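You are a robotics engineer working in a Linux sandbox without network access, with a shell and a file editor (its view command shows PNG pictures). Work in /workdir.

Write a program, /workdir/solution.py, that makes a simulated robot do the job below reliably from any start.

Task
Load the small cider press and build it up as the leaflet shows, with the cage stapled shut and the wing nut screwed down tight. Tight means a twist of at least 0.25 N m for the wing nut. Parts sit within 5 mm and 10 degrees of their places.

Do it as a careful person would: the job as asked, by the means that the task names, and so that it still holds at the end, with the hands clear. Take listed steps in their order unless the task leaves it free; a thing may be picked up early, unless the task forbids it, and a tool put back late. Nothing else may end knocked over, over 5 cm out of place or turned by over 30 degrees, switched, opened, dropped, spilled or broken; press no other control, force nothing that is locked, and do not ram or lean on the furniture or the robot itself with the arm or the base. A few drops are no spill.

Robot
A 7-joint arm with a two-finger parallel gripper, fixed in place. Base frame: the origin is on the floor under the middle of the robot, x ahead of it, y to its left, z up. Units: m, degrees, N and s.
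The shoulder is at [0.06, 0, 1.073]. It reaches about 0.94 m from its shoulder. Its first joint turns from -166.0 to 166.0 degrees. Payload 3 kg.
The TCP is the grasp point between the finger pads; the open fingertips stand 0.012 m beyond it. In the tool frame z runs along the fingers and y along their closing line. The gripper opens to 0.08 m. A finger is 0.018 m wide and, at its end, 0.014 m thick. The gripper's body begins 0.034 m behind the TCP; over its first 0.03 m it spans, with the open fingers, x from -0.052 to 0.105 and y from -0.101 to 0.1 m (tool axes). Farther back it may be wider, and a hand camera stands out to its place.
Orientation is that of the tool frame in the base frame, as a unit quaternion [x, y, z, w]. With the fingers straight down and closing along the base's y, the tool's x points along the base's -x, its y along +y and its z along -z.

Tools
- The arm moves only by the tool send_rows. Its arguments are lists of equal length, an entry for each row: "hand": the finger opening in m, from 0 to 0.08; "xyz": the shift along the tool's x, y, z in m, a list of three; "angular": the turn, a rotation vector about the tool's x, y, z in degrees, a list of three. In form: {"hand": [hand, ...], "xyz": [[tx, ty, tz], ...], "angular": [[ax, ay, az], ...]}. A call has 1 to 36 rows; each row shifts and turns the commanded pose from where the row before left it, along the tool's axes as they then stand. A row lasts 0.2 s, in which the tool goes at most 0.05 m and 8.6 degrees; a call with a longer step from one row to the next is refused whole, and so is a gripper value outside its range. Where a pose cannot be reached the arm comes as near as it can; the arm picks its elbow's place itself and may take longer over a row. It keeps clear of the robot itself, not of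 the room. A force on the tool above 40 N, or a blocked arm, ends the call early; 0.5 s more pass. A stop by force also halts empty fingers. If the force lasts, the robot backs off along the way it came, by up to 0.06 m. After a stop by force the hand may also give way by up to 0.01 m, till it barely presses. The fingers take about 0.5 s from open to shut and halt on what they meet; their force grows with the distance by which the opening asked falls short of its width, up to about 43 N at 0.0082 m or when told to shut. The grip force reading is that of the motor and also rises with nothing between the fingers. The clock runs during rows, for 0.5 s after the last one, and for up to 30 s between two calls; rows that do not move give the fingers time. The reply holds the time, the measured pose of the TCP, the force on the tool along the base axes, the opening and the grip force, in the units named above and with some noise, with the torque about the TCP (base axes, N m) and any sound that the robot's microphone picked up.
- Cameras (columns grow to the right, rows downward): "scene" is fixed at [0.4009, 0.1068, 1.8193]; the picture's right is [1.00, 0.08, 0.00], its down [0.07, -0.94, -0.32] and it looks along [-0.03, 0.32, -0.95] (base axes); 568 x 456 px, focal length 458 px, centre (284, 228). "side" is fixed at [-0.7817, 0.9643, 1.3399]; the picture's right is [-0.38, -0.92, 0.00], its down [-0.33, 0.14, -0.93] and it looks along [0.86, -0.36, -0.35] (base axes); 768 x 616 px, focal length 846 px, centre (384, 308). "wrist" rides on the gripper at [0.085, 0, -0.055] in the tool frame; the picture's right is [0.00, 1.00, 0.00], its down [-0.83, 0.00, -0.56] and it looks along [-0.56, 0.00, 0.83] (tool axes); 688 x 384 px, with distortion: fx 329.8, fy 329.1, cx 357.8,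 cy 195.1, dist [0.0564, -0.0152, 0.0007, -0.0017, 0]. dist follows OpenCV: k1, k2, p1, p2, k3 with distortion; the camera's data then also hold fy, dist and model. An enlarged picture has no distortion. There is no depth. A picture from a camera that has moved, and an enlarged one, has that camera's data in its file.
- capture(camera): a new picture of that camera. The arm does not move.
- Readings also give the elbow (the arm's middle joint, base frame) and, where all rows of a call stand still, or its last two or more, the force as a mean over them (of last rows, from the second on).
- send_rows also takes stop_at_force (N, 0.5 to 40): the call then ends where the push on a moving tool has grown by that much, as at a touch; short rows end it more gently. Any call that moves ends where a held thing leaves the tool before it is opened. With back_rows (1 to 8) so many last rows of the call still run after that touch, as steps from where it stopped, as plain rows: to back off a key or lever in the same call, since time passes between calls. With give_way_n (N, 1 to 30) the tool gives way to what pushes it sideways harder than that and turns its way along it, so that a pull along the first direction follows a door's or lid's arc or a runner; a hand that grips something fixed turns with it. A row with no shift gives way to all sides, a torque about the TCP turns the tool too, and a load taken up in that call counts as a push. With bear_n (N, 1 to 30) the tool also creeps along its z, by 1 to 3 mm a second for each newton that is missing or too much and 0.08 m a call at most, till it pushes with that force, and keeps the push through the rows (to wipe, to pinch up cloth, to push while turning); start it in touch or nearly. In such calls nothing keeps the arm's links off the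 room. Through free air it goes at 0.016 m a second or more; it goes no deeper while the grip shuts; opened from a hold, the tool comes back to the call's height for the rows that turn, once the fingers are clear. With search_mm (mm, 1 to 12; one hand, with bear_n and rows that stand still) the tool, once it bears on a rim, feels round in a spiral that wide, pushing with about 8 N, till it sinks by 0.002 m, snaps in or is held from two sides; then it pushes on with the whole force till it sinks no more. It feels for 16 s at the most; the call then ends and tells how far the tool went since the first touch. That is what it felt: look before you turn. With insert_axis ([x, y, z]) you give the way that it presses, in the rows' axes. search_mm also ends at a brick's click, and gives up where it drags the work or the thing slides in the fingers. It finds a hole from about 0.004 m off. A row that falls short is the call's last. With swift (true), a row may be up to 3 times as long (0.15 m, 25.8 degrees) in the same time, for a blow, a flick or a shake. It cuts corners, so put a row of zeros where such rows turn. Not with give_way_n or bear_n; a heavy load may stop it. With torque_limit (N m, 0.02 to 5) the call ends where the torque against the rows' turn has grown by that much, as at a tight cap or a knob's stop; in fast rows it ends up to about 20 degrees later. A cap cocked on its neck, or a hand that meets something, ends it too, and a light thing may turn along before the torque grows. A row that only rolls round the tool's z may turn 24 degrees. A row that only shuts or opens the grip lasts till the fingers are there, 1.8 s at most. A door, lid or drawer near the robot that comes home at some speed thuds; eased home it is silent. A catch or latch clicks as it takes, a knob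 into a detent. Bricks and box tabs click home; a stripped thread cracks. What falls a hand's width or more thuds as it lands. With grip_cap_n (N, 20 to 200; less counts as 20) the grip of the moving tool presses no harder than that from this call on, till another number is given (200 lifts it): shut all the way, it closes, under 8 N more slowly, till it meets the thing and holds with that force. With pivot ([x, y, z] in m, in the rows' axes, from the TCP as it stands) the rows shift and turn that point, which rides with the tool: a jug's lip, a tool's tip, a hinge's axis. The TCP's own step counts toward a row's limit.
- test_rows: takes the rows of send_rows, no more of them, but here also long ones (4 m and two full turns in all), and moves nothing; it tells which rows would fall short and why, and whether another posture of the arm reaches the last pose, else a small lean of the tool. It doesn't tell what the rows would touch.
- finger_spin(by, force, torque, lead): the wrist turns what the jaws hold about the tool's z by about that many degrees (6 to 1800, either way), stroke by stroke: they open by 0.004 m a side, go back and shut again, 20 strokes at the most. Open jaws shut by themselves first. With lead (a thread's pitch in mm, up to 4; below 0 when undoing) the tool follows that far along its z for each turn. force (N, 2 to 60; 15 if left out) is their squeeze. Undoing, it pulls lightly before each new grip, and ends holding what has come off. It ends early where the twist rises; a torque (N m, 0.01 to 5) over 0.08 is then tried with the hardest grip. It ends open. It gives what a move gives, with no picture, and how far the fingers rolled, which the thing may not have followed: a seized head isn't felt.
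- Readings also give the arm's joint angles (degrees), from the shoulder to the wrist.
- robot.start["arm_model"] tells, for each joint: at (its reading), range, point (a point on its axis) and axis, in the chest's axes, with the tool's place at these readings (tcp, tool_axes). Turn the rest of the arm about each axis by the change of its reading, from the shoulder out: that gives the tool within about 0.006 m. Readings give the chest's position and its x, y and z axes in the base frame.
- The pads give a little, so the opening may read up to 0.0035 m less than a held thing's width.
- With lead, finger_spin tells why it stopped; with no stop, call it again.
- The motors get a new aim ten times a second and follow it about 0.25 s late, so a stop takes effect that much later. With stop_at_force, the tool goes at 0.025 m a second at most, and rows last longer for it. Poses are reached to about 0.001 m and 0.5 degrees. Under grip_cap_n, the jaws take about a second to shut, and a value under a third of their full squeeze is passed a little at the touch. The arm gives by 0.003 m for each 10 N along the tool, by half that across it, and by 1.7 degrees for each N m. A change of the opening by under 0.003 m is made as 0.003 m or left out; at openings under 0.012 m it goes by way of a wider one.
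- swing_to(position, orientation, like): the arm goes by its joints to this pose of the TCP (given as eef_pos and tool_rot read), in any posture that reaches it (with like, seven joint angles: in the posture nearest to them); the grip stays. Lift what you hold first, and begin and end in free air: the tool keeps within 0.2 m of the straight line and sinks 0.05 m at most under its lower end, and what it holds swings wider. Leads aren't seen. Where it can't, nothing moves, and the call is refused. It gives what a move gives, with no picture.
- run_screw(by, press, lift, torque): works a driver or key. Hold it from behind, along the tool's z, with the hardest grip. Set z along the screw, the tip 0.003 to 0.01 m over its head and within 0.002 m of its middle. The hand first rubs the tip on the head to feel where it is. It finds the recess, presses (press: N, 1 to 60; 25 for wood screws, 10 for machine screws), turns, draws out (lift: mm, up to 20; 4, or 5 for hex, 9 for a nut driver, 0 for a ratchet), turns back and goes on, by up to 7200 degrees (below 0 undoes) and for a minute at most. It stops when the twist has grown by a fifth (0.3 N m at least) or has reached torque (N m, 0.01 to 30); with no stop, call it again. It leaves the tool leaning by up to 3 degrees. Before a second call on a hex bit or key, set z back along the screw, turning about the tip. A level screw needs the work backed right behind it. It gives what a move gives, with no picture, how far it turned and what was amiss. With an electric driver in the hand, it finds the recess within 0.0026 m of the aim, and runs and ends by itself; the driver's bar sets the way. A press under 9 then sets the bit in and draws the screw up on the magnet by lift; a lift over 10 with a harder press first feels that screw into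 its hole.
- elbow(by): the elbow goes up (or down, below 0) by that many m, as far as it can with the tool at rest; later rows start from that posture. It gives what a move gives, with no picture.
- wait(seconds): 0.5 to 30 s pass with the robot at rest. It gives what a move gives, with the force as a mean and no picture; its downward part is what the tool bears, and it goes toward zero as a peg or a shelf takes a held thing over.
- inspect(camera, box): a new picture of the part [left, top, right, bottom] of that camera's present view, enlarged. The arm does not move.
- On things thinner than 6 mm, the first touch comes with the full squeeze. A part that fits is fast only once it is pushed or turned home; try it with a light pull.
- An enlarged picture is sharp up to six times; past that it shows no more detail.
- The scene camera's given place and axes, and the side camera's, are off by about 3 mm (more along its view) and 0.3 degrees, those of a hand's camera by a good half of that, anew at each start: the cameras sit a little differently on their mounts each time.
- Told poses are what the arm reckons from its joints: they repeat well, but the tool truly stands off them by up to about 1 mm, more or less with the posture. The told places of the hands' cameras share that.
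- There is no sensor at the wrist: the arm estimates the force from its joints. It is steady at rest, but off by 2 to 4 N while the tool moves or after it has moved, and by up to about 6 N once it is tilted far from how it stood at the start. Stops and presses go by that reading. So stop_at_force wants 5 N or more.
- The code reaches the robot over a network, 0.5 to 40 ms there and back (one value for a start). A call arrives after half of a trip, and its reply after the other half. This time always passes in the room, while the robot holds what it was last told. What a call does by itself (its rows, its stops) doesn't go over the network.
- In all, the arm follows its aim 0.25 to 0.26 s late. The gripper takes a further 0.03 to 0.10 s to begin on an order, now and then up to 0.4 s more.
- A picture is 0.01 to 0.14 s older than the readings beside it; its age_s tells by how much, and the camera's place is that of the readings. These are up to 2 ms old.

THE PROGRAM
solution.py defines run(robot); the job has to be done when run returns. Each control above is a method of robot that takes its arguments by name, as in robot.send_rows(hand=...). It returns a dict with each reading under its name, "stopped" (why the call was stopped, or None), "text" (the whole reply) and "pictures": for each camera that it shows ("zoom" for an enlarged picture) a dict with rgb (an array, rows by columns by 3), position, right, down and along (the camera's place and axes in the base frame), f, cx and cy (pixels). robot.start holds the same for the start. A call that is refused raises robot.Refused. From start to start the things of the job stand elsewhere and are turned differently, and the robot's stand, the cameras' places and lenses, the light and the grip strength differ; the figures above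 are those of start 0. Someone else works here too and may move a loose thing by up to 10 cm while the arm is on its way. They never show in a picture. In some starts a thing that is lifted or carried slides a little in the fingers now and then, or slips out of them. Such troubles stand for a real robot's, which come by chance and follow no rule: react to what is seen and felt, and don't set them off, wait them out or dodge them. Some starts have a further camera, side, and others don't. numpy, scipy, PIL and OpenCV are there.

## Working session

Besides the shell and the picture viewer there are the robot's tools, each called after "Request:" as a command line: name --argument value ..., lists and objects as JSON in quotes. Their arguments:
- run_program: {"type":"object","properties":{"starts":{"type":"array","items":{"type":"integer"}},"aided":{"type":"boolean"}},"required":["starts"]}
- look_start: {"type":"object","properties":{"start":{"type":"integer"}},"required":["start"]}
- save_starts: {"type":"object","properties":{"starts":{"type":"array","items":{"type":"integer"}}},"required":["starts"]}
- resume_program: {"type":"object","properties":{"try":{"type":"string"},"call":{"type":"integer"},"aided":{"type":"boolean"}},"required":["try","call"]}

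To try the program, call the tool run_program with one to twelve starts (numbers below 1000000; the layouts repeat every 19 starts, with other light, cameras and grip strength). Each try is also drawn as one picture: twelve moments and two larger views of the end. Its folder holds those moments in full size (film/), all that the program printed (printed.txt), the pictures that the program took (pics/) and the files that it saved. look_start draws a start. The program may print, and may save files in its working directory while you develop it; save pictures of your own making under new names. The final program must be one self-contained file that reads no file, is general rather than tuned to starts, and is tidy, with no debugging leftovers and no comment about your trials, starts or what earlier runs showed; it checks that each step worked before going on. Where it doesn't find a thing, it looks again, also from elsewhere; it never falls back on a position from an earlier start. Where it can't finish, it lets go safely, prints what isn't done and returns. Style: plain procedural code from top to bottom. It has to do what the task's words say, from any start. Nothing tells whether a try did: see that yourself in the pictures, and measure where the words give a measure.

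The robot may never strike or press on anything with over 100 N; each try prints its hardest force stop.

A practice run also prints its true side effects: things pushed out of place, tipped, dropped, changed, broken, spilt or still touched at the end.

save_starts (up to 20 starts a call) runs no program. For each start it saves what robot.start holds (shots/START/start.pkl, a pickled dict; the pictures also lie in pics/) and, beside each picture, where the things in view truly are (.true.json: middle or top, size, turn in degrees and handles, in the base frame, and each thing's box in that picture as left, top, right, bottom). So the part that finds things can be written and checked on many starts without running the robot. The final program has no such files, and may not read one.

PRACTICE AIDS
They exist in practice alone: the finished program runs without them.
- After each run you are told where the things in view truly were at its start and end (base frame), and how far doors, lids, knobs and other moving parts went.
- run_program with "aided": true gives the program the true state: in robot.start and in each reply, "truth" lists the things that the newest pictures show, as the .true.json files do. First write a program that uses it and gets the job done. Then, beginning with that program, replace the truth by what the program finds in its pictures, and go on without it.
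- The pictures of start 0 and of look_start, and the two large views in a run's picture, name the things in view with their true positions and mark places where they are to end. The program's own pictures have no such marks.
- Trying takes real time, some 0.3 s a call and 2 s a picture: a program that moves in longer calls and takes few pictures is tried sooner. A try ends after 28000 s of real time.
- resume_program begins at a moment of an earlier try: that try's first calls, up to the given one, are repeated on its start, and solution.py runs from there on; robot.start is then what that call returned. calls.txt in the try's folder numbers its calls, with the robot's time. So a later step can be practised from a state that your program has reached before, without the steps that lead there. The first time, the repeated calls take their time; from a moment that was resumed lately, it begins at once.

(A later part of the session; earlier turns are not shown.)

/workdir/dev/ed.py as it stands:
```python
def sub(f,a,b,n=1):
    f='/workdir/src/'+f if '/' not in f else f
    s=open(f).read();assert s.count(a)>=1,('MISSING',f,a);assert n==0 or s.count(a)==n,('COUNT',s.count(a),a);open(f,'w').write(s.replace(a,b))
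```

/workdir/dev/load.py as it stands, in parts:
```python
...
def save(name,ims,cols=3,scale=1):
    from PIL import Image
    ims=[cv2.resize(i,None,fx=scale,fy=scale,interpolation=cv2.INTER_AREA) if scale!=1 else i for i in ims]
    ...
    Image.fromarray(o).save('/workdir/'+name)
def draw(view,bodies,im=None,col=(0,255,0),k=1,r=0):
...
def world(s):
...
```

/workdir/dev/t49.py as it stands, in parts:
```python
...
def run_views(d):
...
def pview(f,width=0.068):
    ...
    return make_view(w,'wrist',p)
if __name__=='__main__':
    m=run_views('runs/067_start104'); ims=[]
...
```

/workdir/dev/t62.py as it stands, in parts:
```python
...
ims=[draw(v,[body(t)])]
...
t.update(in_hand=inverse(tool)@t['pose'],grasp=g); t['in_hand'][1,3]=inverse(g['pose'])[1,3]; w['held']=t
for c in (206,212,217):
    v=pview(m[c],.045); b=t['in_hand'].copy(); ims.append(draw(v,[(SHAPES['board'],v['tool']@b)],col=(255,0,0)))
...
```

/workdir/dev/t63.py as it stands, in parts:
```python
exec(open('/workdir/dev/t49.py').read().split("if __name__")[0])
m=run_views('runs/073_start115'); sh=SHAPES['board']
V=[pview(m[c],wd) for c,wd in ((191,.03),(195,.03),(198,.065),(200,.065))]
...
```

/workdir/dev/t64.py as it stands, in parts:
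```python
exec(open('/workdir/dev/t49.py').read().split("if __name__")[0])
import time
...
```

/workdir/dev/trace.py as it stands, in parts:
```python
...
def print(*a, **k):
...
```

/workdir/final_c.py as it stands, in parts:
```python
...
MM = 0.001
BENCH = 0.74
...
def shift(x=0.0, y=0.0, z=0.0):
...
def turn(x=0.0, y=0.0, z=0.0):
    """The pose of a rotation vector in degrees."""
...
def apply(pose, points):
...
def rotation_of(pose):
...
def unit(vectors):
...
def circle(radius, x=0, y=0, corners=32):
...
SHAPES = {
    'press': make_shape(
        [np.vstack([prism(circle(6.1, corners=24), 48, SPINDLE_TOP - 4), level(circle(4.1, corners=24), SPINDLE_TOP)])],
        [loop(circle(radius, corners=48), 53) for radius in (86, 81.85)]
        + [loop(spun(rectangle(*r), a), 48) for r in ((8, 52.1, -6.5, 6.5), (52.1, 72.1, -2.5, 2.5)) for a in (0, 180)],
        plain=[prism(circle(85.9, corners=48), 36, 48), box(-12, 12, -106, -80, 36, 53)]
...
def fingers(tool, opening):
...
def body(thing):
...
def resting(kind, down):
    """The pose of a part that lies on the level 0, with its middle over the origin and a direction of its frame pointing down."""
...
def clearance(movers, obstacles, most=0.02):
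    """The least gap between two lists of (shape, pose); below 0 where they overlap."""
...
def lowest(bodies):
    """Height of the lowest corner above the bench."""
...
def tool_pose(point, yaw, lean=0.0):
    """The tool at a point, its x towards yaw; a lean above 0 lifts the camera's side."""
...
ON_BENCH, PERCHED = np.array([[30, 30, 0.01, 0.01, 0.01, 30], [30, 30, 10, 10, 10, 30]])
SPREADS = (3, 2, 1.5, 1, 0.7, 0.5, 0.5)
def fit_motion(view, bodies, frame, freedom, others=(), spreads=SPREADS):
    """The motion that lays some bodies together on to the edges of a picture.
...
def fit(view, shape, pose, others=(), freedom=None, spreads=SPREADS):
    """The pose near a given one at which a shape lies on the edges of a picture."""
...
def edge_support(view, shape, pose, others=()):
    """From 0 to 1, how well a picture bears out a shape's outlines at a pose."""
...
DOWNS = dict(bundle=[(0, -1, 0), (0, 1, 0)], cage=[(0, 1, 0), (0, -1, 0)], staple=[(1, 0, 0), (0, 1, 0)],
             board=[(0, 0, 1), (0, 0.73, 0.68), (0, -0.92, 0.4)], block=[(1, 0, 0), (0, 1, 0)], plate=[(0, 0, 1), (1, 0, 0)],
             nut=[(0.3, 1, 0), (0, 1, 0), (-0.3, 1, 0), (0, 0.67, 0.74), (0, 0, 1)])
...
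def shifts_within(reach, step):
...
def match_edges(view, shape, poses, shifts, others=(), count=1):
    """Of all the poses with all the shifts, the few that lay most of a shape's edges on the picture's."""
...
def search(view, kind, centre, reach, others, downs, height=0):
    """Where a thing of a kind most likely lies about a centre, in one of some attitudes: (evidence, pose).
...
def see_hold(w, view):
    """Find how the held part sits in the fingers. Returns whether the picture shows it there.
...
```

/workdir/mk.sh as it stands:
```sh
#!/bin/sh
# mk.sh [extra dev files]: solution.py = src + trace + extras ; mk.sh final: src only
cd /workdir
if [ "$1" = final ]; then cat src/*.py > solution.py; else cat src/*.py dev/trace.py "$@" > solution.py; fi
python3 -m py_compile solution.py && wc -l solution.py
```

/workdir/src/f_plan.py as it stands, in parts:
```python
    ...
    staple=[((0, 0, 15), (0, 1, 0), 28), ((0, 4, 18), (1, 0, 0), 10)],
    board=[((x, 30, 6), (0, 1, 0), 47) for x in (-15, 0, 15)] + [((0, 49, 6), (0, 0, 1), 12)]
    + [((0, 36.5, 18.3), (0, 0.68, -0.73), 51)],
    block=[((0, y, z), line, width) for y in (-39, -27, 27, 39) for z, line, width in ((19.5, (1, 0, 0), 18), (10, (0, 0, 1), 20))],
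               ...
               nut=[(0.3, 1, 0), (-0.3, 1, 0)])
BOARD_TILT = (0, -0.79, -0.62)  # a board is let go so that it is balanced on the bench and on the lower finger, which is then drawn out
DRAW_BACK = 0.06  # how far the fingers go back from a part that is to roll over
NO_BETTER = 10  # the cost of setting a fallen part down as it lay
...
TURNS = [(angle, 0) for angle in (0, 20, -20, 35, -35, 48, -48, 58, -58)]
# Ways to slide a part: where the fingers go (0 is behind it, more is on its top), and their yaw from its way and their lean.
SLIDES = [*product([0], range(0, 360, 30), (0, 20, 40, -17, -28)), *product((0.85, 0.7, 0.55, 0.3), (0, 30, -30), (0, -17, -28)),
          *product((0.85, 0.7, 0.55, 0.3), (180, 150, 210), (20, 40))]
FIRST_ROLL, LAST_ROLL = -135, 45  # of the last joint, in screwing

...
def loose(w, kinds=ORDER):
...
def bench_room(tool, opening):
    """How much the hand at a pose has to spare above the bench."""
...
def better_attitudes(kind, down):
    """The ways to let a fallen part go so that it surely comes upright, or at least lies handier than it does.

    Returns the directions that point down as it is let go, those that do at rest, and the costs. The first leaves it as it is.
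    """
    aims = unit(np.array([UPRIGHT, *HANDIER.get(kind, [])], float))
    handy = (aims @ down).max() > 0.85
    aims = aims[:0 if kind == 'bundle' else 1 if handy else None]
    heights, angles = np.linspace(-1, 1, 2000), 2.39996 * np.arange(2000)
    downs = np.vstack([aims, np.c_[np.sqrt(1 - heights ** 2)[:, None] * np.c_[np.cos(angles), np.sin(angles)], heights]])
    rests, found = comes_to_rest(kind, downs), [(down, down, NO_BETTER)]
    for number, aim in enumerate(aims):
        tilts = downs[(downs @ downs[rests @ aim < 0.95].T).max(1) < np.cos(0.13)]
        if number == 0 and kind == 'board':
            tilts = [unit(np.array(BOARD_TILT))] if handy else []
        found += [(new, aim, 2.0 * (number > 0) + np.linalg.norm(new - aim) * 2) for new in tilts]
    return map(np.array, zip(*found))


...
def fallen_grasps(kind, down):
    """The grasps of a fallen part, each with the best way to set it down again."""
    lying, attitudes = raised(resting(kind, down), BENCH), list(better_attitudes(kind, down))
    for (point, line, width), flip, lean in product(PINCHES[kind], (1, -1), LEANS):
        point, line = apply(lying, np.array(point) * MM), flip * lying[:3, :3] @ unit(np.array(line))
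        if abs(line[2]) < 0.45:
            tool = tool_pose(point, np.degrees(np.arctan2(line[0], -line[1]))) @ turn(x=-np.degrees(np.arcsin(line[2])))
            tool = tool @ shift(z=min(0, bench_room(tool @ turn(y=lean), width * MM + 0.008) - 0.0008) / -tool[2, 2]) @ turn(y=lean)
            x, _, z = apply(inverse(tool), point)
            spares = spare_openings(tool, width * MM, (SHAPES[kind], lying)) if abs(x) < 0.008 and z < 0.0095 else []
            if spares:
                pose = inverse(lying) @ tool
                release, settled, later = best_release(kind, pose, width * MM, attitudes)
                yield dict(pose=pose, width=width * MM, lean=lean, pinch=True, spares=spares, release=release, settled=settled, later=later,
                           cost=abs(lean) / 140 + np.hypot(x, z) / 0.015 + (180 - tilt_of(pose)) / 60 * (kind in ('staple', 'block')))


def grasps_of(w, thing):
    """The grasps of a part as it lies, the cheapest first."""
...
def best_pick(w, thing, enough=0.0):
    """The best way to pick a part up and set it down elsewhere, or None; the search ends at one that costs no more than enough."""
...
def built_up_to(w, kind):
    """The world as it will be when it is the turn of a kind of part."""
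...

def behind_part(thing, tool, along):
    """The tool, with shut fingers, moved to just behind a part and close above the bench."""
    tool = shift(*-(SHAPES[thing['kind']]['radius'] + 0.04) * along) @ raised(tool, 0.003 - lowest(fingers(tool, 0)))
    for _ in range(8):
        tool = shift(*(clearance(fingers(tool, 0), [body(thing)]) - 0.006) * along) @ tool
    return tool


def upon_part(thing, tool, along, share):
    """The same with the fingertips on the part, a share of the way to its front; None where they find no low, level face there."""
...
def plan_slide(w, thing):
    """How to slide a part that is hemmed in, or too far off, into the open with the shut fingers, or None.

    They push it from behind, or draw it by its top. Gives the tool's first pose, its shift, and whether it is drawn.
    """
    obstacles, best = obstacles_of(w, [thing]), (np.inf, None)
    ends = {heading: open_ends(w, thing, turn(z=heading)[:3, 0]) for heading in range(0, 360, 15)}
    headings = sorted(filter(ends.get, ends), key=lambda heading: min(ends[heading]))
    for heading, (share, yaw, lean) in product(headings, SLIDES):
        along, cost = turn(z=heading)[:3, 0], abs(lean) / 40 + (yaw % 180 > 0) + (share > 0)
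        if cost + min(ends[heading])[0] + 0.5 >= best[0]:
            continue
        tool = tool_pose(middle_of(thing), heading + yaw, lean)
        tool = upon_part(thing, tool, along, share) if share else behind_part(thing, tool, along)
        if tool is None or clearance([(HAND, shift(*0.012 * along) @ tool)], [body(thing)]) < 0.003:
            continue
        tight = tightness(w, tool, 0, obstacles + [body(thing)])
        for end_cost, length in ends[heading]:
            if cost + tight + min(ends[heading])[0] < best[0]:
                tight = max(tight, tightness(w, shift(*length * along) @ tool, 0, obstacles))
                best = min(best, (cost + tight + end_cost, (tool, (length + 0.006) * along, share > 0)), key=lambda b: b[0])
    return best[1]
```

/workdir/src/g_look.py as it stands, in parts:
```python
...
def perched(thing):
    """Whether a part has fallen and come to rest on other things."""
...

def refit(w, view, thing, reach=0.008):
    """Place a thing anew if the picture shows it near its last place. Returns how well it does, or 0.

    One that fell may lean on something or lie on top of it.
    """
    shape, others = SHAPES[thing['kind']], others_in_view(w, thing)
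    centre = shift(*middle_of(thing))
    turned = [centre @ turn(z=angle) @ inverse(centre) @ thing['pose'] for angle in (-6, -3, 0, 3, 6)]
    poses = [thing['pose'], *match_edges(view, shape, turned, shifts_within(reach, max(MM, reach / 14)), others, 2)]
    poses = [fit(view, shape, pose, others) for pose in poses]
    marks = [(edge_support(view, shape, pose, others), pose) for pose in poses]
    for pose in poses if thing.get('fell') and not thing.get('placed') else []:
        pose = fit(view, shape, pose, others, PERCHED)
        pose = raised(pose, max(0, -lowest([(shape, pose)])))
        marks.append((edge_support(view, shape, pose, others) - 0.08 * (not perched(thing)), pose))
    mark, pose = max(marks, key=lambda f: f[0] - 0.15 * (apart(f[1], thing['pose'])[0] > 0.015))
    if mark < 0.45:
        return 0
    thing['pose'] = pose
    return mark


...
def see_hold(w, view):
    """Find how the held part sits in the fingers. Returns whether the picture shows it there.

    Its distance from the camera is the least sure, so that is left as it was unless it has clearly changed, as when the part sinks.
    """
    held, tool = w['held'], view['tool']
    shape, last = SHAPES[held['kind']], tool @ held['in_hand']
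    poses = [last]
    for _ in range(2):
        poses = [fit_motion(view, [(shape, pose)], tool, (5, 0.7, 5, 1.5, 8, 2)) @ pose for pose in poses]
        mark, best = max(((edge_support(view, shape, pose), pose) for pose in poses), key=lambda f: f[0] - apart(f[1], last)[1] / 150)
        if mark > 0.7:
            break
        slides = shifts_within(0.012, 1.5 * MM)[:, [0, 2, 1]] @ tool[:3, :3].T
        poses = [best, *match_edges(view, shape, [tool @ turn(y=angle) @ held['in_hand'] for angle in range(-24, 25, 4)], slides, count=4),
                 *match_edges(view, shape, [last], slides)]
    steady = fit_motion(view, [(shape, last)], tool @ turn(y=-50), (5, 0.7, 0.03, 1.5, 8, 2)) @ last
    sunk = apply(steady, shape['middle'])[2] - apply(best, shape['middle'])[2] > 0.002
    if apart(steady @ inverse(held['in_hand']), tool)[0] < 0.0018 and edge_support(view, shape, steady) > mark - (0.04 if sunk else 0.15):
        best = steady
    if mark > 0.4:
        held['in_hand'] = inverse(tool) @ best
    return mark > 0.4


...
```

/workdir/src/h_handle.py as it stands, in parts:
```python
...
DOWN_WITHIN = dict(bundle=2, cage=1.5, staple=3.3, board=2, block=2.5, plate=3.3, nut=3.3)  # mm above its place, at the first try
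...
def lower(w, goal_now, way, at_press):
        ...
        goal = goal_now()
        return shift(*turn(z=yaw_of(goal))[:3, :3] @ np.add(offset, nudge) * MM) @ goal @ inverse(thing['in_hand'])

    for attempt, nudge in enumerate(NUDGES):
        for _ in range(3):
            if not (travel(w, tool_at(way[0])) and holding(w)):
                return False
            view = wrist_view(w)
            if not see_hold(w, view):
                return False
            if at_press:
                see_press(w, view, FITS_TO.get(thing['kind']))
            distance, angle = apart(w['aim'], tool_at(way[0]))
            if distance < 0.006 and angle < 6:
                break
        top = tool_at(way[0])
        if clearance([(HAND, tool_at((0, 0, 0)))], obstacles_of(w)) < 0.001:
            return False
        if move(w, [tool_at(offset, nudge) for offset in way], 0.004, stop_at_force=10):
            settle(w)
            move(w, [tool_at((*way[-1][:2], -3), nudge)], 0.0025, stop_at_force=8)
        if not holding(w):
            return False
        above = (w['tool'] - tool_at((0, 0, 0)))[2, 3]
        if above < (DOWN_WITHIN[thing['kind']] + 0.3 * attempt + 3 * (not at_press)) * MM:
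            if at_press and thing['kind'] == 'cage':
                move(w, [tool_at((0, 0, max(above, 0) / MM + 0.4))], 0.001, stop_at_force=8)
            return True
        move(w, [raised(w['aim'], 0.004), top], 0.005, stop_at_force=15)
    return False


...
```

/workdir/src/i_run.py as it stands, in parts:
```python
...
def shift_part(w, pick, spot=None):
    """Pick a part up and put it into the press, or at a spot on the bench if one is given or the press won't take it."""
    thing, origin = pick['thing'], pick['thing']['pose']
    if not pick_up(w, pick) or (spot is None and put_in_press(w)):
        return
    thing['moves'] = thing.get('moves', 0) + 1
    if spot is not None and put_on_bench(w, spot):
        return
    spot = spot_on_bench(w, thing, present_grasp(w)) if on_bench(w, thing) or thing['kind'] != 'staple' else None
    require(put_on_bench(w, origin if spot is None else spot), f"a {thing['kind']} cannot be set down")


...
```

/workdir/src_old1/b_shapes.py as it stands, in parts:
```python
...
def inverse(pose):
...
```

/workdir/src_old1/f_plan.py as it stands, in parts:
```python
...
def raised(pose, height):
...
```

```bash
cd /workdir; export OMP_NUM_THREADS=1 OPENBLAS_NUM_THREADS=1; python3 - <<'E'
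import sys; sys.path.insert(0,'dev')
from ed import sub
# F1
sub('f_plan.py',"""    board=[((x, 30, 6), (0, 1, 0), 47) for x in (-15, 0, 15)] + [((0, 49, 6), (0, 0, 1), 12)]
""","""    board=[((x, 30, 6), (0, 1, 0), 47) for x in (-15, 0, 15)] + [((x, y, 6), (0, 0, 1), 12) for x, y in ((0, 49), (0, 3.5), (-20, 3.5), (20, 3.5))]
""")
sub('f_plan.py',"""BOARD_TILT = (0, -0.79, -0.62)  # a board is let go so that it is balanced on the bench and on the lower finger, which is then drawn out
""","""BOARD_TILTS = [(0, -0.79, -0.62), (0, 0.8, -0.6)]  # a board is let go leaning on the bench and on the lower finger, which is then drawn out
""")
sub('f_plan.py',"""            tilts = [unit(np.array(BOARD_TILT))] if handy else []
""","""            tilts = unit(np.array(BOARD_TILTS))
""")
sub('f_plan.py',"""        if abs(line[2]) < 0.45:
            tool = tool_pose(point, np.degrees(np.arctan2(line[0], -line[1]))) @ turn(x=-np.degrees(np.arcsin(line[2])))
            tool = tool @ shift(z=min(0, bench_room(tool @ turn(y=lean), width * MM + 0.008) - 0.0008) / -tool[2, 2]) @ turn(y=lean)
""","""        slope = np.degrees(np.arcsin(np.clip(line[2], -1, 1)))
        if abs(slope) < (46 if kind == 'board' and width == 12 else 27):
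            tool = tool_pose(point, np.degrees(np.arctan2(line[0], -line[1])))
            room = bench_room(tool @ turn(x=-np.clip(slope, -35, 35)) @ turn(y=lean), width * MM + 0.008) - 0.0008
            tool = tool @ turn(x=-slope) @ shift(z=min(0, room) / np.cos(np.radians(slope))) @ turn(y=lean)
""")
# F2
sub('f_plan.py',"""# Ways to slide a part: where the fingers go (0 is behind it, more is on its top), and their yaw from its way and their lean.
SLIDES = [*product([0], range(0, 360, 30), (0, 20, 40, -17, -28)), *product((0.85, 0.7, 0.55, 0.3), (0, 30, -30), (0, -17, -28)),
          *product((0.85, 0.7, 0.55, 0.3), (180, 150, 210), (20, 40))]
""","""# Ways to slide a part: where the fingers go (0 is behind it, -1 behind its top, above 0 on its top), their yaw from its way, and their lean.
SLIDES = [*product([0], range(0, 360, 30), (0, 20, 40, -17, -28)), *product((-1, 0.85, 0.7, 0.55, 0.3), (0, 30, -30), (0, -17, -28)),
          *product((-1, 0.85, 0.7, 0.55, 0.3), (180, 150, 210), (20, 40))]
""")
sub('f_plan.py','''def behind_part(thing, tool, along):
    """The tool, with shut fingers, moved to just behind a part and close above the bench."""
    tool = shift(*-(SHAPES[thing['kind']]['radius'] + 0.04) * along) @ raised(tool, 0.003 - lowest(fingers(tool, 0)))
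    for _ in range(8):
        tool = shift(*(clearance(fingers(tool, 0), [body(thing)]) - 0.006) * along) @ tool
    return tool
''','''def behind_part(thing, tool, along, hooked):
    """The tool, with shut fingers, moved to just behind a part: close above the bench, or hooked behind its top. None where they miss it."""
    shape = SHAPES[thing['kind']]
    height, gap = (np.clip(apply(thing['pose'], shape['corners'])[:, 2].max() - BENCH - 0.014, 0.008, 0.04), 0.004) if hooked else (0.003, 0.006)
    tool = shift(*-(shape['radius'] + 0.04) * along) @ raised(tool, height - lowest(fingers(tool, 0)))
    for _ in range(8):
        tool = shift(*(clearance(fingers(tool, 0), [body(thing)]) - gap) * along) @ tool
    return None if hooked and clearance(fingers(shift(*0.01 * along) @ raised(tool, 0.004), 0), [body(thing)]) > 0 else tool
''')
sub('f_plan.py',"abs(lean) / 40 + (yaw % 180 > 0) + (share > 0)","abs(lean) / 40 + (yaw % 180 > 0) + (share != 0)")
sub('f_plan.py',"tool = upon_part(thing, tool, along, share) if share else behind_part(thing, tool, along)","tool = upon_part(thing, tool, along, share) if share > 0 else behind_part(thing, tool, along, share < 0)")
# F4
sub('h_handle.py',"""            if not see_hold(w, view):
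                return False
""","""            if not see_hold(w, view) and at_press:
                return False
""")
sub('h_handle.py',"""        if above < (DOWN_WITHIN[thing['kind']] + 0.3 * attempt + 3 * (not at_press)) * MM:""",
"""        if above < (DOWN_WITHIN[thing['kind']] + 0.3 * attempt + (0 if at_press else 12 if thing['grasp']['pinch'] else 3)) * MM:""")
sub('i_run.py',"thing, origin = pick['thing'], pick['thing']['pose']","thing, origin = pick['thing'], shift(*pick['aside']) @ pick['thing']['pose']")
E
python3 dev/t64.py; cat > dev/t65.py <<'E'
exec(open('/workdir/dev/load.py').read())
import time
w=world(3); w=built_up_to(w,'board'); w.update(dropped=True,doubts=0)
t=loose(w,['board'])[0]; t['fell']=True
for down in DOWNS['board']:
    t['pose']=shift(.45,.15,BENCH)@resting('board',down); G=grasps_of(w,t)
    print(down,len(G))
    for g in sorted(G,key=lambda g:g['cost']+g['later'])[:6]: print('   ',(g['pose'][:3,3]/MM).round(),g['lean'],round(g['width'],3),'cost %.1f later %.1f'%(g['cost'],g['later']),'release',(-g['release'][2,:3]).round(2),'fall %.0f'%(lowest([(SHAPES['board'],raised(g['release'],BENCH))])/MM),g['spares'])
    for yaw in range(0,360,45):
        t['pose']=shift(.25,.3,BENCH)@turn(z=yaw)@resting('board',down); t['pose']=shift(.42,.05)@shift(-.25,-.3)@t['pose']
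        t0=time.time(); p=best_pick(w,t,1.5); print('  yaw',yaw,p and ((p['grasp']['pose'][:3,3]/MM).round(),p['grasp']['lean'],p['skew'],round(p['cost'],1),round(p['opening'],3)),'%.1fs'%(time.time()-t0))
E
python3 dev/t65.py
```

```text
192 0.78262997 [0.6649187  0.50294137 0.75330136] [0.   0.73 0.68] -31.340959654950115 gap to leaflet 0.004412885823192673
(array([0.6649187 , 0.5319062 , 0.78273652]), (np.float64(-120.00000000000004), array([-8.17259142e-15,  1.70000000e+01,  0.00000000e+00])), (array([-3.04937053e-17, -1.66000000e-01,  0.00000000e+00]), False)) 2.4188053607940674 False
208 0.5232446 [0.6436588  0.52602    0.75330138] [0.   0.73 0.68] -26.23438569974182 gap to leaflet -5.833973757791034e-05
(array([0.6436588 , 0.55344987, 0.78273653]), (np.float64(-120.00000000000004), array([-8.17259142e-15,  1.70000000e+01,  0.00000000e+00])), (array([-1.94718841e-17, -1.06000000e-01,  0.00000000e+00]), False)) 2.923086404800415 False
210 0.5605188 [0.64529141 0.5274524  0.75330131] [0.   0.73 0.68] -25.378232703235966 gap to leaflet -0.002392569626793549
(array([0.64529141, 0.55490335, 0.78273659]), (np.float64(-120.00000000000004), array([-8.17259142e-15,  1.70000000e+01,  0.00000000e+00])), (array([-1.94718841e-17, -1.06000000e-01,  0.00000000e+00]), False)) 2.789633274078369 False
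(0, 0, 1) 76
    [-15.  30.   6.] 9 0.047 cost 0.1 later 3.5 release [ 0.22 -0.58  0.79] fall 0 [(0.014, np.float64(0.08333333333333369)), (0.026, 0.2), (0.006, np.float64(0.8968742807266865))]
    [-15.  30.   6.] -9 0.047 cost 0.1 later 3.5 release [ 0.22 -0.58  0.79] fall 0 [(0.014, np.float64(0.08333333333333369)), (0.026, 0.2), (0.006, np.float64(0.8968742807266865))]
    [15. 30.  6.] 0 0.047 cost 0.0 later 3.6 release [-0.24 -0.54  0.8 ] fall 0 [(0.014, np.float64(0.07270818947867035)), (0.026, 0.2), (0.006, np.float64(0.8756239930173597))]
    [15. 30.  6.] 0 0.047 cost 0.0 later 3.6 release [-0.24 -0.54  0.8 ] fall 0 [(0.014, np.float64(0.07270818947867035)), (0.026, 0.2), (0.006, np.float64(0.8756239930173597))]
    [15. 30.  6.] -9 0.047 cost 0.1 later 3.5 release [-0.24 -0.54  0.8 ] fall 0 [(0.014, np.float64(0.08333333333333369)), (0.026, 0.2), (0.006, np.float64(0.8968742807266865))]
    [15. 30.  6.] 9 0.047 cost 0.1 later 3.5 release [-0.24 -0.54  0.8 ] fall 0 [(0.014, np.float64(0.08333333333333369)), (0.026, 0.2), (0.006, np.float64(0.8968742807266865))]
  yaw 0 (array([-15.,  30.,   6.]), -17, (0, 0), np.float64(3.7), np.float64(0.061)) 0.4s
  yaw 45 (array([-15.,  30.,   6.]), 17, (0, 0), np.float64(3.7), np.float64(0.061)) 0.7s
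  yaw 90 (array([-15.,  30.,   6.]), 24, (0, 0), np.float64(3.7), np.float64(0.061)) 0.8s
  yaw 135 (array([15., 30.,  6.]), -17, (0, 0), np.float64(3.7), np.float64(0.061)) 0.4s
  yaw 180 (array([15., 30.,  6.]), -17, (0, 0), np.float64(3.7), np.float64(0.061)) 0.5s
  yaw 225 (array([15., 30.,  6.]), 17, (0, 0), np.float64(3.7), np.float64(0.061)) 0.8s
  yaw 270 (array([15., 30.,  6.]), 24, (0, 0), np.float64(3.7), np.float64(0.061)) 0.8s
  yaw 315 (array([-15.,  30.,   6.]), -17, (0, 0), np.float64(3.7), np.float64(0.061)) 0.4s
(0, 0.73, 0.68) 60
    [20.  3.  6.] 0 0.012 cost 0.0 later 2.2 release [ 0.   0.8 -0.6] fall 0 [(0.026, np.float64(0.7833366399462054))]
    [0. 4. 6.] 0 0.012 cost 0.0 later 2.2 release [ 0.   0.8 -0.6] fall 0 [(0.026, np.float64(0.7833363890846421))]
    [-20.   3.   6.] 0 0.012 cost 0.0 later 2.2 release [ 0.   0.8 -0.6] fall 0 [(0.026, np.float64(0.7833363890846423))]
    [0. 4. 6.] 0 0.012 cost 0.0 later 2.2 release [ 0.   0.8 -0.6] fall 0 [(0.026, np.float64(0.7833363890846423))]
    [20.  3.  6.] 0 0.012 cost 0.0 later 2.2 release [ 0.   0.8 -0.6] fall 0 [(0.026, np.float64(0.7833366399462054))]
    [-20.   3.   6.] 0 0.012 cost 0.0 later 2.2 release [ 0.   0.8 -0.6] fall 0 [(0.026, np.float64(0.7833363890846421))]
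  yaw 0 (array([0., 4., 6.]), 0, (0, -8), np.float64(5.6), np.float64(0.041)) 0.9s
  yaw 45 (array([0., 4., 6.]), 0, (0, -8), np.float64(5.6), np.float64(0.041)) 1.0s
  yaw 90 (array([-20.,   3.,   6.]), 9, (0, 8), np.float64(5.9), np.float64(0.041)) 0.9s
  yaw 135 (array([0., 4., 6.]), 0, (0, -8), np.float64(5.6), np.float64(0.041)) 0.7s
  yaw 180 (array([0., 4., 6.]), 0, (0, -8), np.float64(5.6), np.float64(0.041)) 0.7s
  yaw 225 (array([0., 4., 6.]), 0, (0, -8), np.float64(5.6), np.float64(0.041)) 0.9s
  yaw 270 (array([0., 4., 6.]), 0, (0, -8), np.float64(5.6), np.float64(0.041)) 0.8s
  yaw 315 (array([0., 4., 6.]), 0, (0, -8), np.float64(5.6), np.float64(0.041)) 0.9s
(0, -0.92, 0.4) 30
    [-0. 49.  6.] 0 0.012 cost 0.0 later 2.2 release [ 0.   -0.79 -0.62] fall 1 [(0.026, np.float64(0.36666956985250876))]
    [-0. 49.  6.] 0 0.012 cost 0.0 later 2.2 release [ 0.   -0.79 -0.62] fall 1 [(0.026, np.float64(0.36666956985250876))]
    [-0. 49.  6.] 9 0.012 cost 0.1 later 2.4 release [ 0.   -0.79 -0.62] fall 4 [(0.026, np.float64(0.5384270117207189))]
    [-0. 49.  6.] -9 0.012 cost 0.1 later 2.4 release [ 0.   -0.79 -0.62] fall 4 [(0.026, np.float64(0.5384270117207189))]
    [-0. 49.  6.] 9 0.012 cost 0.1 later 2.4 release [ 0.   -0.79 -0.62] fall 4 [(0.026, np.float64(0.5416421342224533))]
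    [-0. 49.  6.] -9 0.012 cost 0.1 later 2.4 release [ 0.   -0.79 -0.62] fall 4 [(0.026, np.float64(0.5416421342224546))]
  yaw 0 (array([-0., 49.,  6.]), 0, (0, 0), np.float64(2.7), np.float64(0.038)) 0.1s
  yaw 45 (array([-0., 49.,  6.]), 0, (0, 0), np.float64(2.6), np.float64(0.038)) 0.1s
  yaw 90 (array([-0., 49.,  6.]), 0, (0, 0), np.float64(2.6), np.float64(0.038)) 0.1s
  yaw 135 (array([-0., 49.,  6.]), 0, (0, 0), np.float64(2.6), np.float64(0.038)) 0.1s
  yaw 180 (array([-0., 49.,  6.]), 0, (0, 0), np.float64(2.6), np.float64(0.038)) 0.1s
  yaw 225 (array([-0., 49.,  6.]), -9, (0, 0), np.float64(3.1), np.float64(0.038)) 0.2s
  yaw 270 (array([-0., 49.,  6.]), -17, (0, 0), np.float64(3.7), np.float64(0.038)) 0.3s
  yaw 315 (array([-0., 49.,  6.]), 17, (0, 0), np.float64(3.4), np.float64(0.038)) 0.1s
```

```bash
cd /workdir; export OMP_NUM_THREADS=1 OPENBLAS_NUM_THREADS=1; python3 - <<'E'
import sys; sys.path.insert(0,'dev')
from ed import sub
sub('g_look.py',"""    for pose in poses if thing.get('fell') and not thing.get('placed') else []:
        pose = fit(view, shape, pose, others, PERCHED)
        pose = raised(pose, max(0, -lowest([(shape, pose)])))
        marks.append((edge_support(view, shape, pose, others) - 0.08 * (not perched(thing)), pose))
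""","""    if thing.get('fell') and not thing.get('placed'):
        mark, pose = max(marks, key=lambda f: f[0])
        centre = shift(*apply(pose, shape['middle']))
        poses += [centre @ turn(x, y) @ inverse(centre) @ pose for x, y in circle(11, corners=6) if mark < 0.75]
        for pose in poses:
            pose = above_bench(shape, fit(view, shape, above_bench(shape, pose), others, PERCHED))
            marks.append((edge_support(view, shape, pose, others) - 0.08 * (not perched(thing)), pose))
""")
sub('g_look.py','''def refit(w, view''','''def above_bench(shape, pose):
    return raised(pose, max(0, -lowest([(shape, pose)])))


def refit(w, view''')
E
python3 dev/t62.py
```

```text
0.6743567474176926 [0.39553139 0.17389542 0.75330126] [1.97884915e-06 7.31722994e-01 6.81602128e-01]
198 0.5432264824987529 [0.3944807  0.17142436 0.75330126] [2.40559349e-06 7.31722518e-01 6.81602638e-01]
200 0.6246607229912305 [0.3978764  0.17081777 0.75795041] [0.1346033  0.80069838 0.58374999]
grasp 0.051000000000000004 -9 6.173948755257951 (np.float64(0.004876031495364066), np.float64(1.59260214176309)) [-0.00100452  0.03112795  0.0132959 ]
206 True (np.float64(0.02492315101434017), np.float64(12.192905471098953)) 0.4226887756349692 lean 11.886142195068288 tcp [0.428 0.201 0.766] down [-0.05  0.87  0.49]
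   lowest 0.016454268896605617 0.04399464294140931
212 True (np.float64(0.005390400336858184), np.float64(3.6167804723120915)) 0.5433018711623382 lean 89.34433049281238 tcp [0.628 0.112 0.814] down [ 0.91 -0.29  0.3 ]
   lowest 0.022224976983432065 0.01612994595970174
217 True (np.float64(0.0015713451557641677), np.float64(2.27856721179064)) 0.47017930755556914 lean 17.311365918895376 tcp [0.401 0.176 0.786] down [0.18 0.94 0.3 ]
   lowest 0.030643577963203272 0.050726866585988684
release down [ 0.90400731 -0.39741635  0.15757865] hand at release 0.00800004352723882 part 0.00033350227335249283
```

```bash
cd /workdir; export OMP_NUM_THREADS=1 OPENBLAS_NUM_THREADS=1; cat > dev/t66.py <<'E'
exec(open('/workdir/dev/t49.py').read().split("if __name__")[0])
import time
m=run_views('runs/073_start115'); sh=SHAPES['board']
v=pview(m[195],.03); e,p0=search(v,'board',np.array([.39,.18,.74]),.15,[],DOWNS['board'])
for c,wd in ((191,.03),(195,.03),(198,.065),(200,.065)):
    v=pview(m[c],wd); p=fit(v,sh,p0); centre=shift(*apply(p,sh['middle']))
    print(c,round(edge_support(v,sh,p),2))
    starts=[above_bench(sh,centre@turn(x,y)@inverse(centre)@p) for x,y in circle(11,corners=6)]
    for name,f in dict(plain=lambda q:fit(v,sh,q,(),PERCHED),twice=lambda q:fit(v,sh,fit(v,sh,q,(),PERCHED),(),PERCHED),
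        wide=lambda q:fit(v,sh,q,(),PERCHED,(4,4,3,3,2,2,1.5,1,.7,.5)),
        match=lambda q:fit(v,sh,match_edges(v,sh,[q],shifts_within(.008,MM))[0],(),PERCHED),
        stiffz=lambda q:fit(v,sh,match_edges(v,sh,[q],shifts_within(.008,MM))[0],(),(30,30,1,10,10,30))).items():
        t0=time.time(); R=[above_bench(sh,f(q)) for q in starts]; M=[round(edge_support(v,sh,q),2) for q in R]; b=R[int(np.argmax(M))]
        print('  ',name,M,(-b[2,:3]).round(2),round(lowest([(sh,b)])*1000,1),'%.1fs'%(time.time()-t0))
E
python3 dev/t66.py
```

```text
191 0.51
   plain [0.55, 0.69, 0.94, 0.94, 0.56, 0.57] [0.13 0.81 0.57] 0.0 0.1s
   twice [0.56, 0.94, 0.94, 0.94, 0.56, 0.57] [0.13 0.81 0.57] 0.0 0.2s
   wide [0.56, 0.94, 0.94, 0.94, 0.6, 0.59] [0.13 0.81 0.57] 0.0 0.1s
   match [0.57, 0.86, 0.94, 0.94, 0.81, 0.57] [0.13 0.81 0.57] 0.0 0.1s
   stiffz [0.57, 0.81, 0.95, 0.94, 0.84, 0.59] [0.13 0.82 0.56] 0.0 0.1s
195 0.72
   plain [0.5, 0.59, 0.88, 0.89, 0.89, 0.49] [0.1  0.82 0.57] 0.0 0.1s
   twice [0.49, 0.81, 0.89, 0.89, 0.89, 0.42] [0.1  0.82 0.57] 0.0 0.2s
   wide [0.51, 0.88, 0.89, 0.89, 0.89, 0.51] [0.1  0.82 0.57] 0.0 0.1s
   match [0.59, 0.77, 0.88, 0.89, 0.89, 0.59] [0.1  0.82 0.57] 0.0 0.1s
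   stiffz [0.58, 0.74, 0.93, 0.93, 0.85, 0.59] [0.12 0.82 0.56] 0.0 0.1s
198 0.45
   plain [0.44, 0.37, 0.73, 0.87, 0.37, 0.45] [0.11 0.81 0.57] 0.2 0.1s
   twice [0.45, 0.46, 0.85, 0.87, 0.38, 0.42] [0.11 0.81 0.57] 0.2 0.2s
   wide [0.45, 0.39, 0.87, 0.87, 0.47, 0.48] [0.11 0.81 0.57] 0.2 0.2s
   match [0.45, 0.4, 0.71, 0.87, 0.51, 0.29] [0.11 0.81 0.57] 0.2 0.1s
   stiffz [0.45, 0.42, 0.72, 0.87, 0.54, 0.44] [0.11 0.81 0.57] 0.2 0.1s
200 0.45
   plain [0.37, 0.34, 0.51, 0.87, 0.3, 0.38] [0.12 0.82 0.56] 0.9 0.1s
   twice [0.37, 0.33, 0.67, 0.87, 0.7, 0.43] [0.12 0.82 0.56] 0.9 0.2s
   wide [0.38, 0.32, 0.66, 0.83, 0.72, 0.42] [0.12 0.81 0.57] 1.0 0.2s
   match [0.38, 0.37, 0.63, 0.87, 0.43, 0.36] [0.12 0.82 0.56] 0.9 0.2s
   stiffz [0.4, 0.37, 0.64, 0.87, 0.42, 0.37] [0.12 0.82 0.56] 0.8 0.1s
```

```bash
cd /workdir; export OMP_NUM_THREADS=1 OPENBLAS_NUM_THREADS=1; python3 - <<'E'
import sys; sys.path.insert(0,'dev')
from ed import sub
sub('g_look.py',"""        mark, pose = max(marks, key=lambda f: f[0])
        centre = shift(*apply(pose, shape['middle']))
        poses += [centre @ turn(x, y) @ inverse(centre) @ pose for x, y in circle(11, corners=6) if mark < 0.75]
        for pose in poses:
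            pose = above_bench(shape, fit(view, shape, above_bench(shape, pose), others, PERCHED))
""","""        tilts = circle(11, corners=6) if max(mark for mark, _ in marks) < 0.75 else []
        for pose in poses + [centre @ turn(x, y) @ inverse(centre) @ pose for pose in (thing['pose'], poses[-1]) for x, y in tilts]:
            pose = above_bench(shape, fit(view, shape, above_bench(shape, pose), others, PERCHED, (4, 3, *SPREADS)))
""")
E
python3 dev/t62.py; sed -n '/^def refit/,/^def shows/p' src/g_look.py
```

```text
0.6743567474176926 [0.39553139 0.17389542 0.75330126] [1.97884915e-06 7.31722994e-01 6.81602128e-01]
198 0.7895779158178162 [0.39757887 0.17149154 0.75663542] [0.11359002 0.81474317 0.56858674]
200 0.8400554135560613 [0.3972564  0.17193434 0.75663617] [0.11358623 0.81474501 0.56858486]
grasp 0.051000000000000004 -9 6.561582320230924 (np.float64(0.006054151359187819), np.float64(2.6313898174676043)) [-0.00099836  0.03017336  0.01240669]
206 True (np.float64(0.003047332045680089), np.float64(5.6703178517914505)) 0.3147121497983004 lean 11.886142195068288 tcp [0.428 0.201 0.766] down [0.17 0.86 0.48]
   lowest 0.00021698157944693985 0.04399464294140931
212 True (np.float64(0.002881434907977063), np.float64(4.760749696508947)) 0.3426682154825392 lean 89.34433049281238 tcp [0.628 0.112 0.814] down [ 0.84 -0.52  0.18]
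   lowest 0.012899390313985792 0.01612994595970174
217 False (np.float64(0.0), np.float64(3.716097076753395e-15)) 0.36223188723242317 lean 17.311365918895376 tcp [0.401 0.176 0.786] down [0.43 0.87 0.27]
   lowest 0.013711152293507167 0.050726866585988684
release down [ 0.87429362 -0.41807621  0.2466231 ] hand at release 0.008000049835488188 part 0.0083856967066126
def refit(w, view, thing, reach=0.008):
    """Place a thing anew if the picture shows it near its last place. Returns how well it does, or 0.

    One that fell may lean on something or lie on top of it.
    """
    shape, others = SHAPES[thing['kind']], others_in_view(w, thing)
    centre = shift(*middle_of(thing))
    turned = [centre @ turn(z=angle) @ inverse(centre) @ thing['pose'] for angle in (-6, -3, 0, 3, 6)]
    poses = [thing['pose'], *match_edges(view, shape, turned, shifts_within(reach, max(MM, reach / 14)), others, 2)]
    poses = [fit(view, shape, pose, others) for pose in poses]
    marks = [(edge_support(view, shape, pose, others), pose) for pose in poses]
    if thing.get('fell') and not thing.get('placed'):
        tilts = circle(11, corners=6) if max(mark for mark, _ in marks) < 0.75 else []
        for pose in poses + [centre @ turn(x, y) @ inverse(centre) @ pose for pose in (thing['pose'], poses[-1]) for x, y in tilts]:
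            pose = above_bench(shape, fit(view, shape, above_bench(shape, pose), others, PERCHED, (4, 3, *SPREADS)))
            marks.append((edge_support(view, shape, pose, others) - 0.08 * (not perched(thing)), pose))
    mark, pose = max(marks, key=lambda f: f[0] - 0.15 * (apart(f[1], thing['pose'])[0] > 0.015))
    if mark < 0.45:
        return 0
    thing['pose'] = pose
    return mark


def shows(w, view, thing, least):
```

```bash
cd /workdir; export OMP_NUM_THREADS=1 OPENBLAS_NUM_THREADS=1; cat > dev/t67.py <<'E'
exec(open('/workdir/dev/t62.py').read().split("for c in (206")[0])
import time
sh=SHAPES['board']; ims=[]
for c in (206,212,217):
    v=pview(m[c],.045); tool=v['tool']; ih=t['in_hand']
    t0=time.time(); R=[]
    for a in [(0,0,0)]+[tuple(s*10*np.eye(3)[i]) for i in range(3) for s in (1,-1)]:
        q=tool@turn(*a)@ih; q=fit_motion(v,[(sh,q)],tool,(5,3,5,10,10,10),spreads=(4,3,*SPREADS))@q; R.append((round(edge_support(v,sh,q),2),q))
    b=max(R,key=lambda r:r[0])[1]; e=inverse(tool)@b@inverse(ih)
    print(c,[r[0] for r in R],(e[:3,3]/MM).round(1),rotation_of(e).round(1),'%.1f'%(time.time()-t0)); ims.append(draw(v,[(sh,b)]))
save('a.png',ims,2)
E
python3 dev/t67.py | tail -3
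```

```text
206 [0.45, 0.43, 0.39, 0.3, 0.37, 0.42, 0.29] [12.4  3.2 -8.4] [-7.6 -1.9 -2.4] 0.2
212 [0.49, 0.45, 0.44, 0.39, 0.48, 0.43, 0.36] [11.6  3.1 -8.2] [-7.4 -2.6 -1.7] 0.2
217 [0.52, 0.45, 0.39, 0.34, 0.45, 0.44, 0.24] [11.3  2.  -6.9] [-5.6 -1.3 -2.2] 0.2
```

View /workdir/a.png

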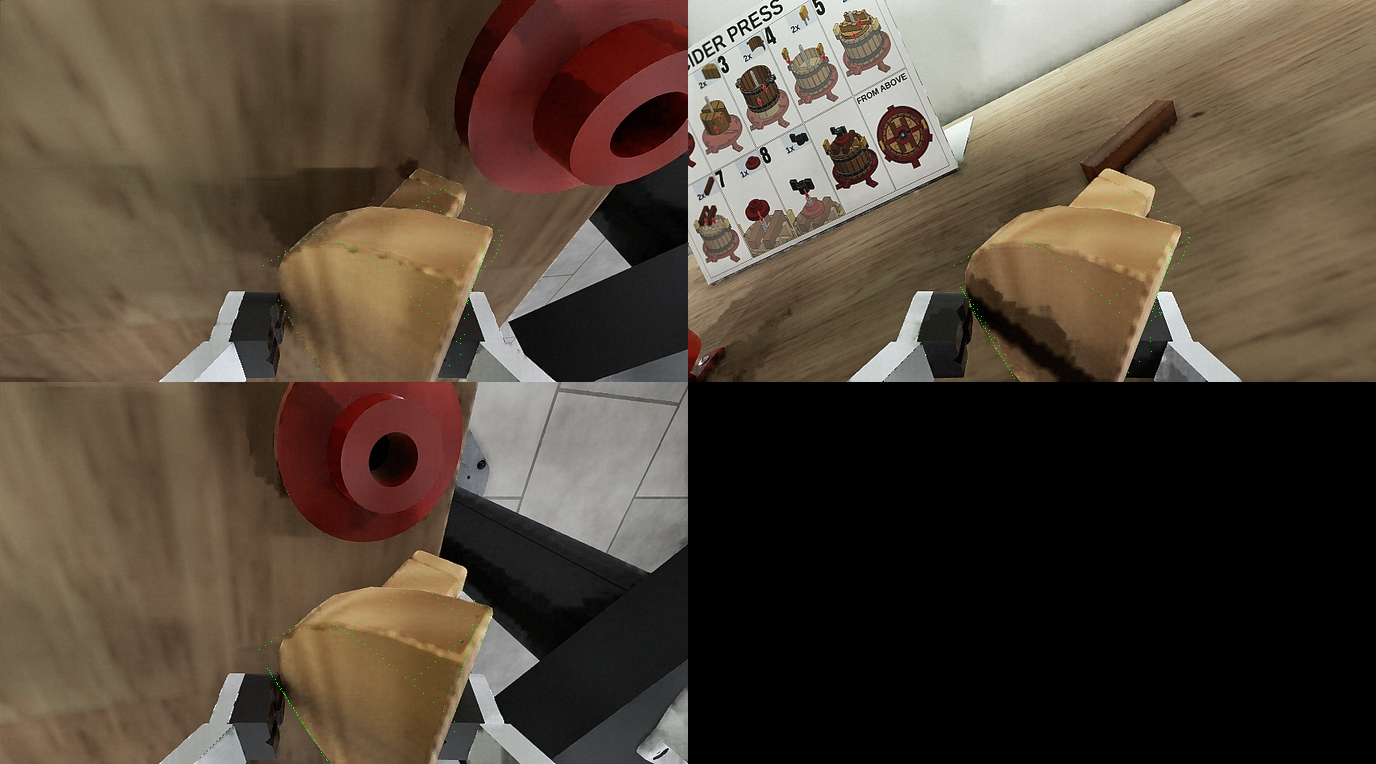

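```bash
cd /workdir; export OMP_NUM_THREADS=1 OPENBLAS_NUM_THREADS=1; cat > dev/t67.py <<'E'
exec(open('/workdir/dev/t62.py').read().split("for c in (206")[0])
import time
sh=SHAPES['board']; ims=[]
for c in (206,217):
    v=pview(m[c],.045); tool=v['tool']; ih=t['in_hand']
    t0=time.time(); R=[]
    ims.append(draw(v,[(sh,tool@ih)],col=(255,0,0),k=1))
    slides=shifts_within(.012,1.5*MM)@(tool@w['mount'] if 'mount' in w else v['pose'])[:3,:3].T
    for ax,ay,az in product(range(-40,41,10),(-10,0,10),(-10,0,10)):
        q=match_edges(v,sh,[tool@turn(ax,ay,az)@ih],slides)[0]; q=fit_motion(v,[(sh,q)],tool,(5,5,5,10,10,10))@q; R.append((round(edge_support(v,sh,q),2),q))
    R.sort(key=lambda r:-r[0]); b=R[0][1]; e=inverse(tool)@b@inverse(ih)
    print(c,[r[0] for r in R[:8]],(e[:3,3]/MM).round(1),rotation_of(e).round(1),'%.1f'%(time.time()-t0),'down',-b[2,:3]); ims.append(draw(v,[(sh,b)]))
save('a.png',ims,2)
E
python3 dev/t67.py | tail -2
```

```text
206 [0.83, 0.81, 0.77, 0.67, 0.59, 0.59, 0.57, 0.55] [7.  5.4 4.4] [10.4 -7.1 -1.7] 1.7 down [0.00318948 0.71166446 0.7025123 ]
217 [0.87, 0.87, 0.68, 0.63, 0.63, 0.59, 0.59, 0.58] [6.9 5.5 4.5] [10.5 -7.6 -1.6] 1.7 down [0.20611522 0.79925939 0.56453605]
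```

View /workdir/a.png

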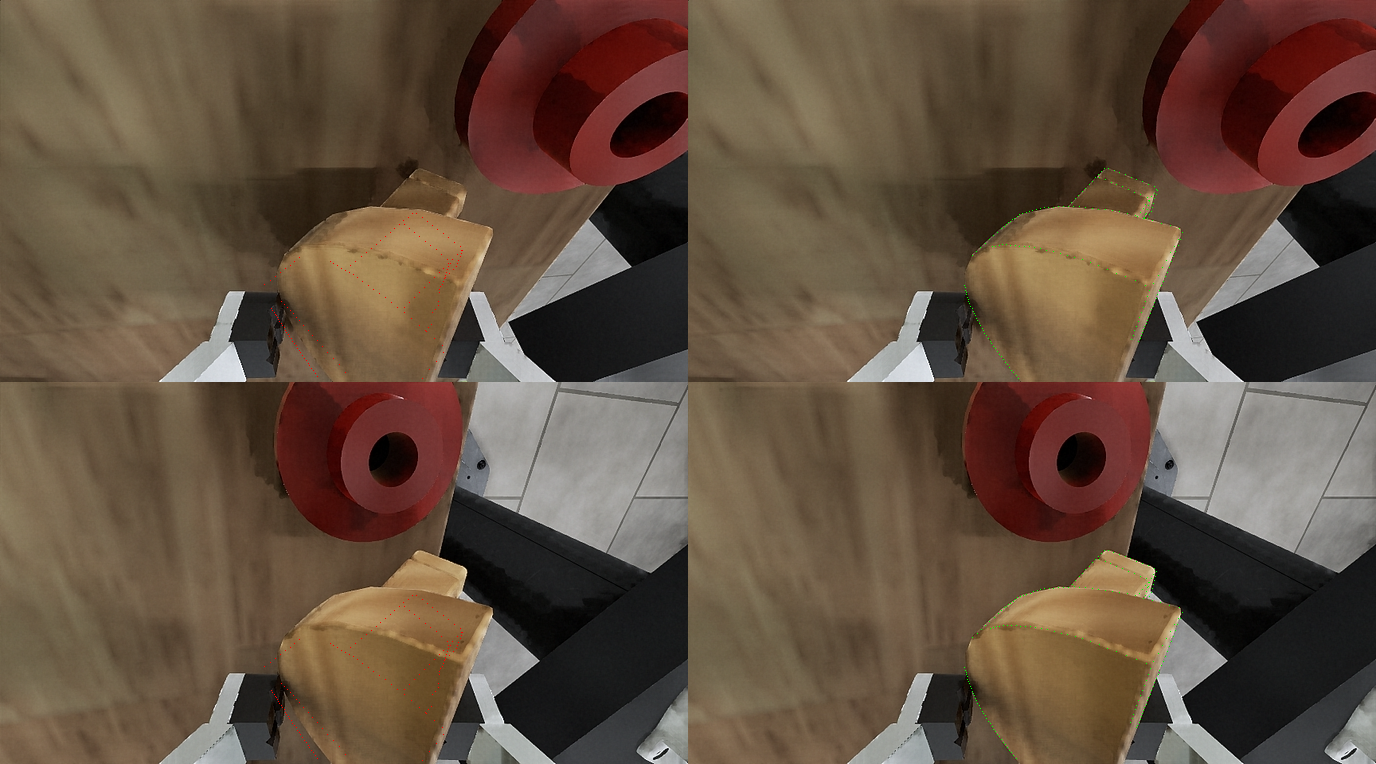

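```bash
cd /workdir; export OMP_NUM_THREADS=1 OPENBLAS_NUM_THREADS=1; python3 - <<'E'
import sys; sys.path.insert(0,'dev')
from ed import sub
sub('g_look.py',"""    steady = fit_motion(view, [(shape, last)], tool @ turn(y=-50)""","""    if mark < 0.65 and held['grasp']['pinch']:
        turned = [tool @ turn(*angles) @ held['in_hand'] for angles in product((-10, 0, 10), repeat=3)]
        for pose in match_edges(view, shape, turned, shifts_within(0.012, 1.5 * MM) @ view['pose'][:3, :3].T, count=12):
            pose = fit_motion(view, [(shape, pose)], tool, (5, 5, 5, 10, 10, 10)) @ pose
            mark, best = max((mark, best), (edge_support(view, shape, pose) - 0.12, pose), key=lambda f: f[0])
    steady = fit_motion(view, [(shape, last)], tool @ turn(y=-50)""")
E
python3 dev/t62.py | tail -8; echo "LAB=[('board',(0,.73,.68))]*4" > dev/p_board.py; ./mk.sh dev/p_board.py dev/x_drop.py
```

```text
grasp 0.051000000000000004 -9 6.561582320230924 (np.float64(0.006054151359187819), np.float64(2.6313898174676043)) [-0.00099836  0.03017336  0.01240669]
206 True (np.float64(0.015985073045496515), np.float64(12.702660507741136)) 0.8335958025918243 lean 11.886142195068288 tcp [0.428 0.201 0.766] down [0.   0.71 0.7 ]
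   lowest 0.001840521674712381 0.04399464294140931
212 True (np.float64(0.00015246890258751233), np.float64(0.4532478798663851)) 0.8777669543689983 lean 89.34433049281238 tcp [0.628 0.112 0.814] down [ 0.91 -0.39  0.14]
   lowest 0.013544780050318894 0.01612994595970174
217 True (np.float64(0.00020750098963126398), np.float64(0.3646785935604601)) 0.8701138160814652 lean 17.311365918895376 tcp [0.401 0.176 0.786] down [0.21 0.8  0.56]
   lowest 0.01820519617563532 0.050726866585988684
release down [ 0.87429362 -0.41807621  0.2466231 ] hand at release 0.008000049835488188 part 0.0083856967066126
2353 solution.py
```

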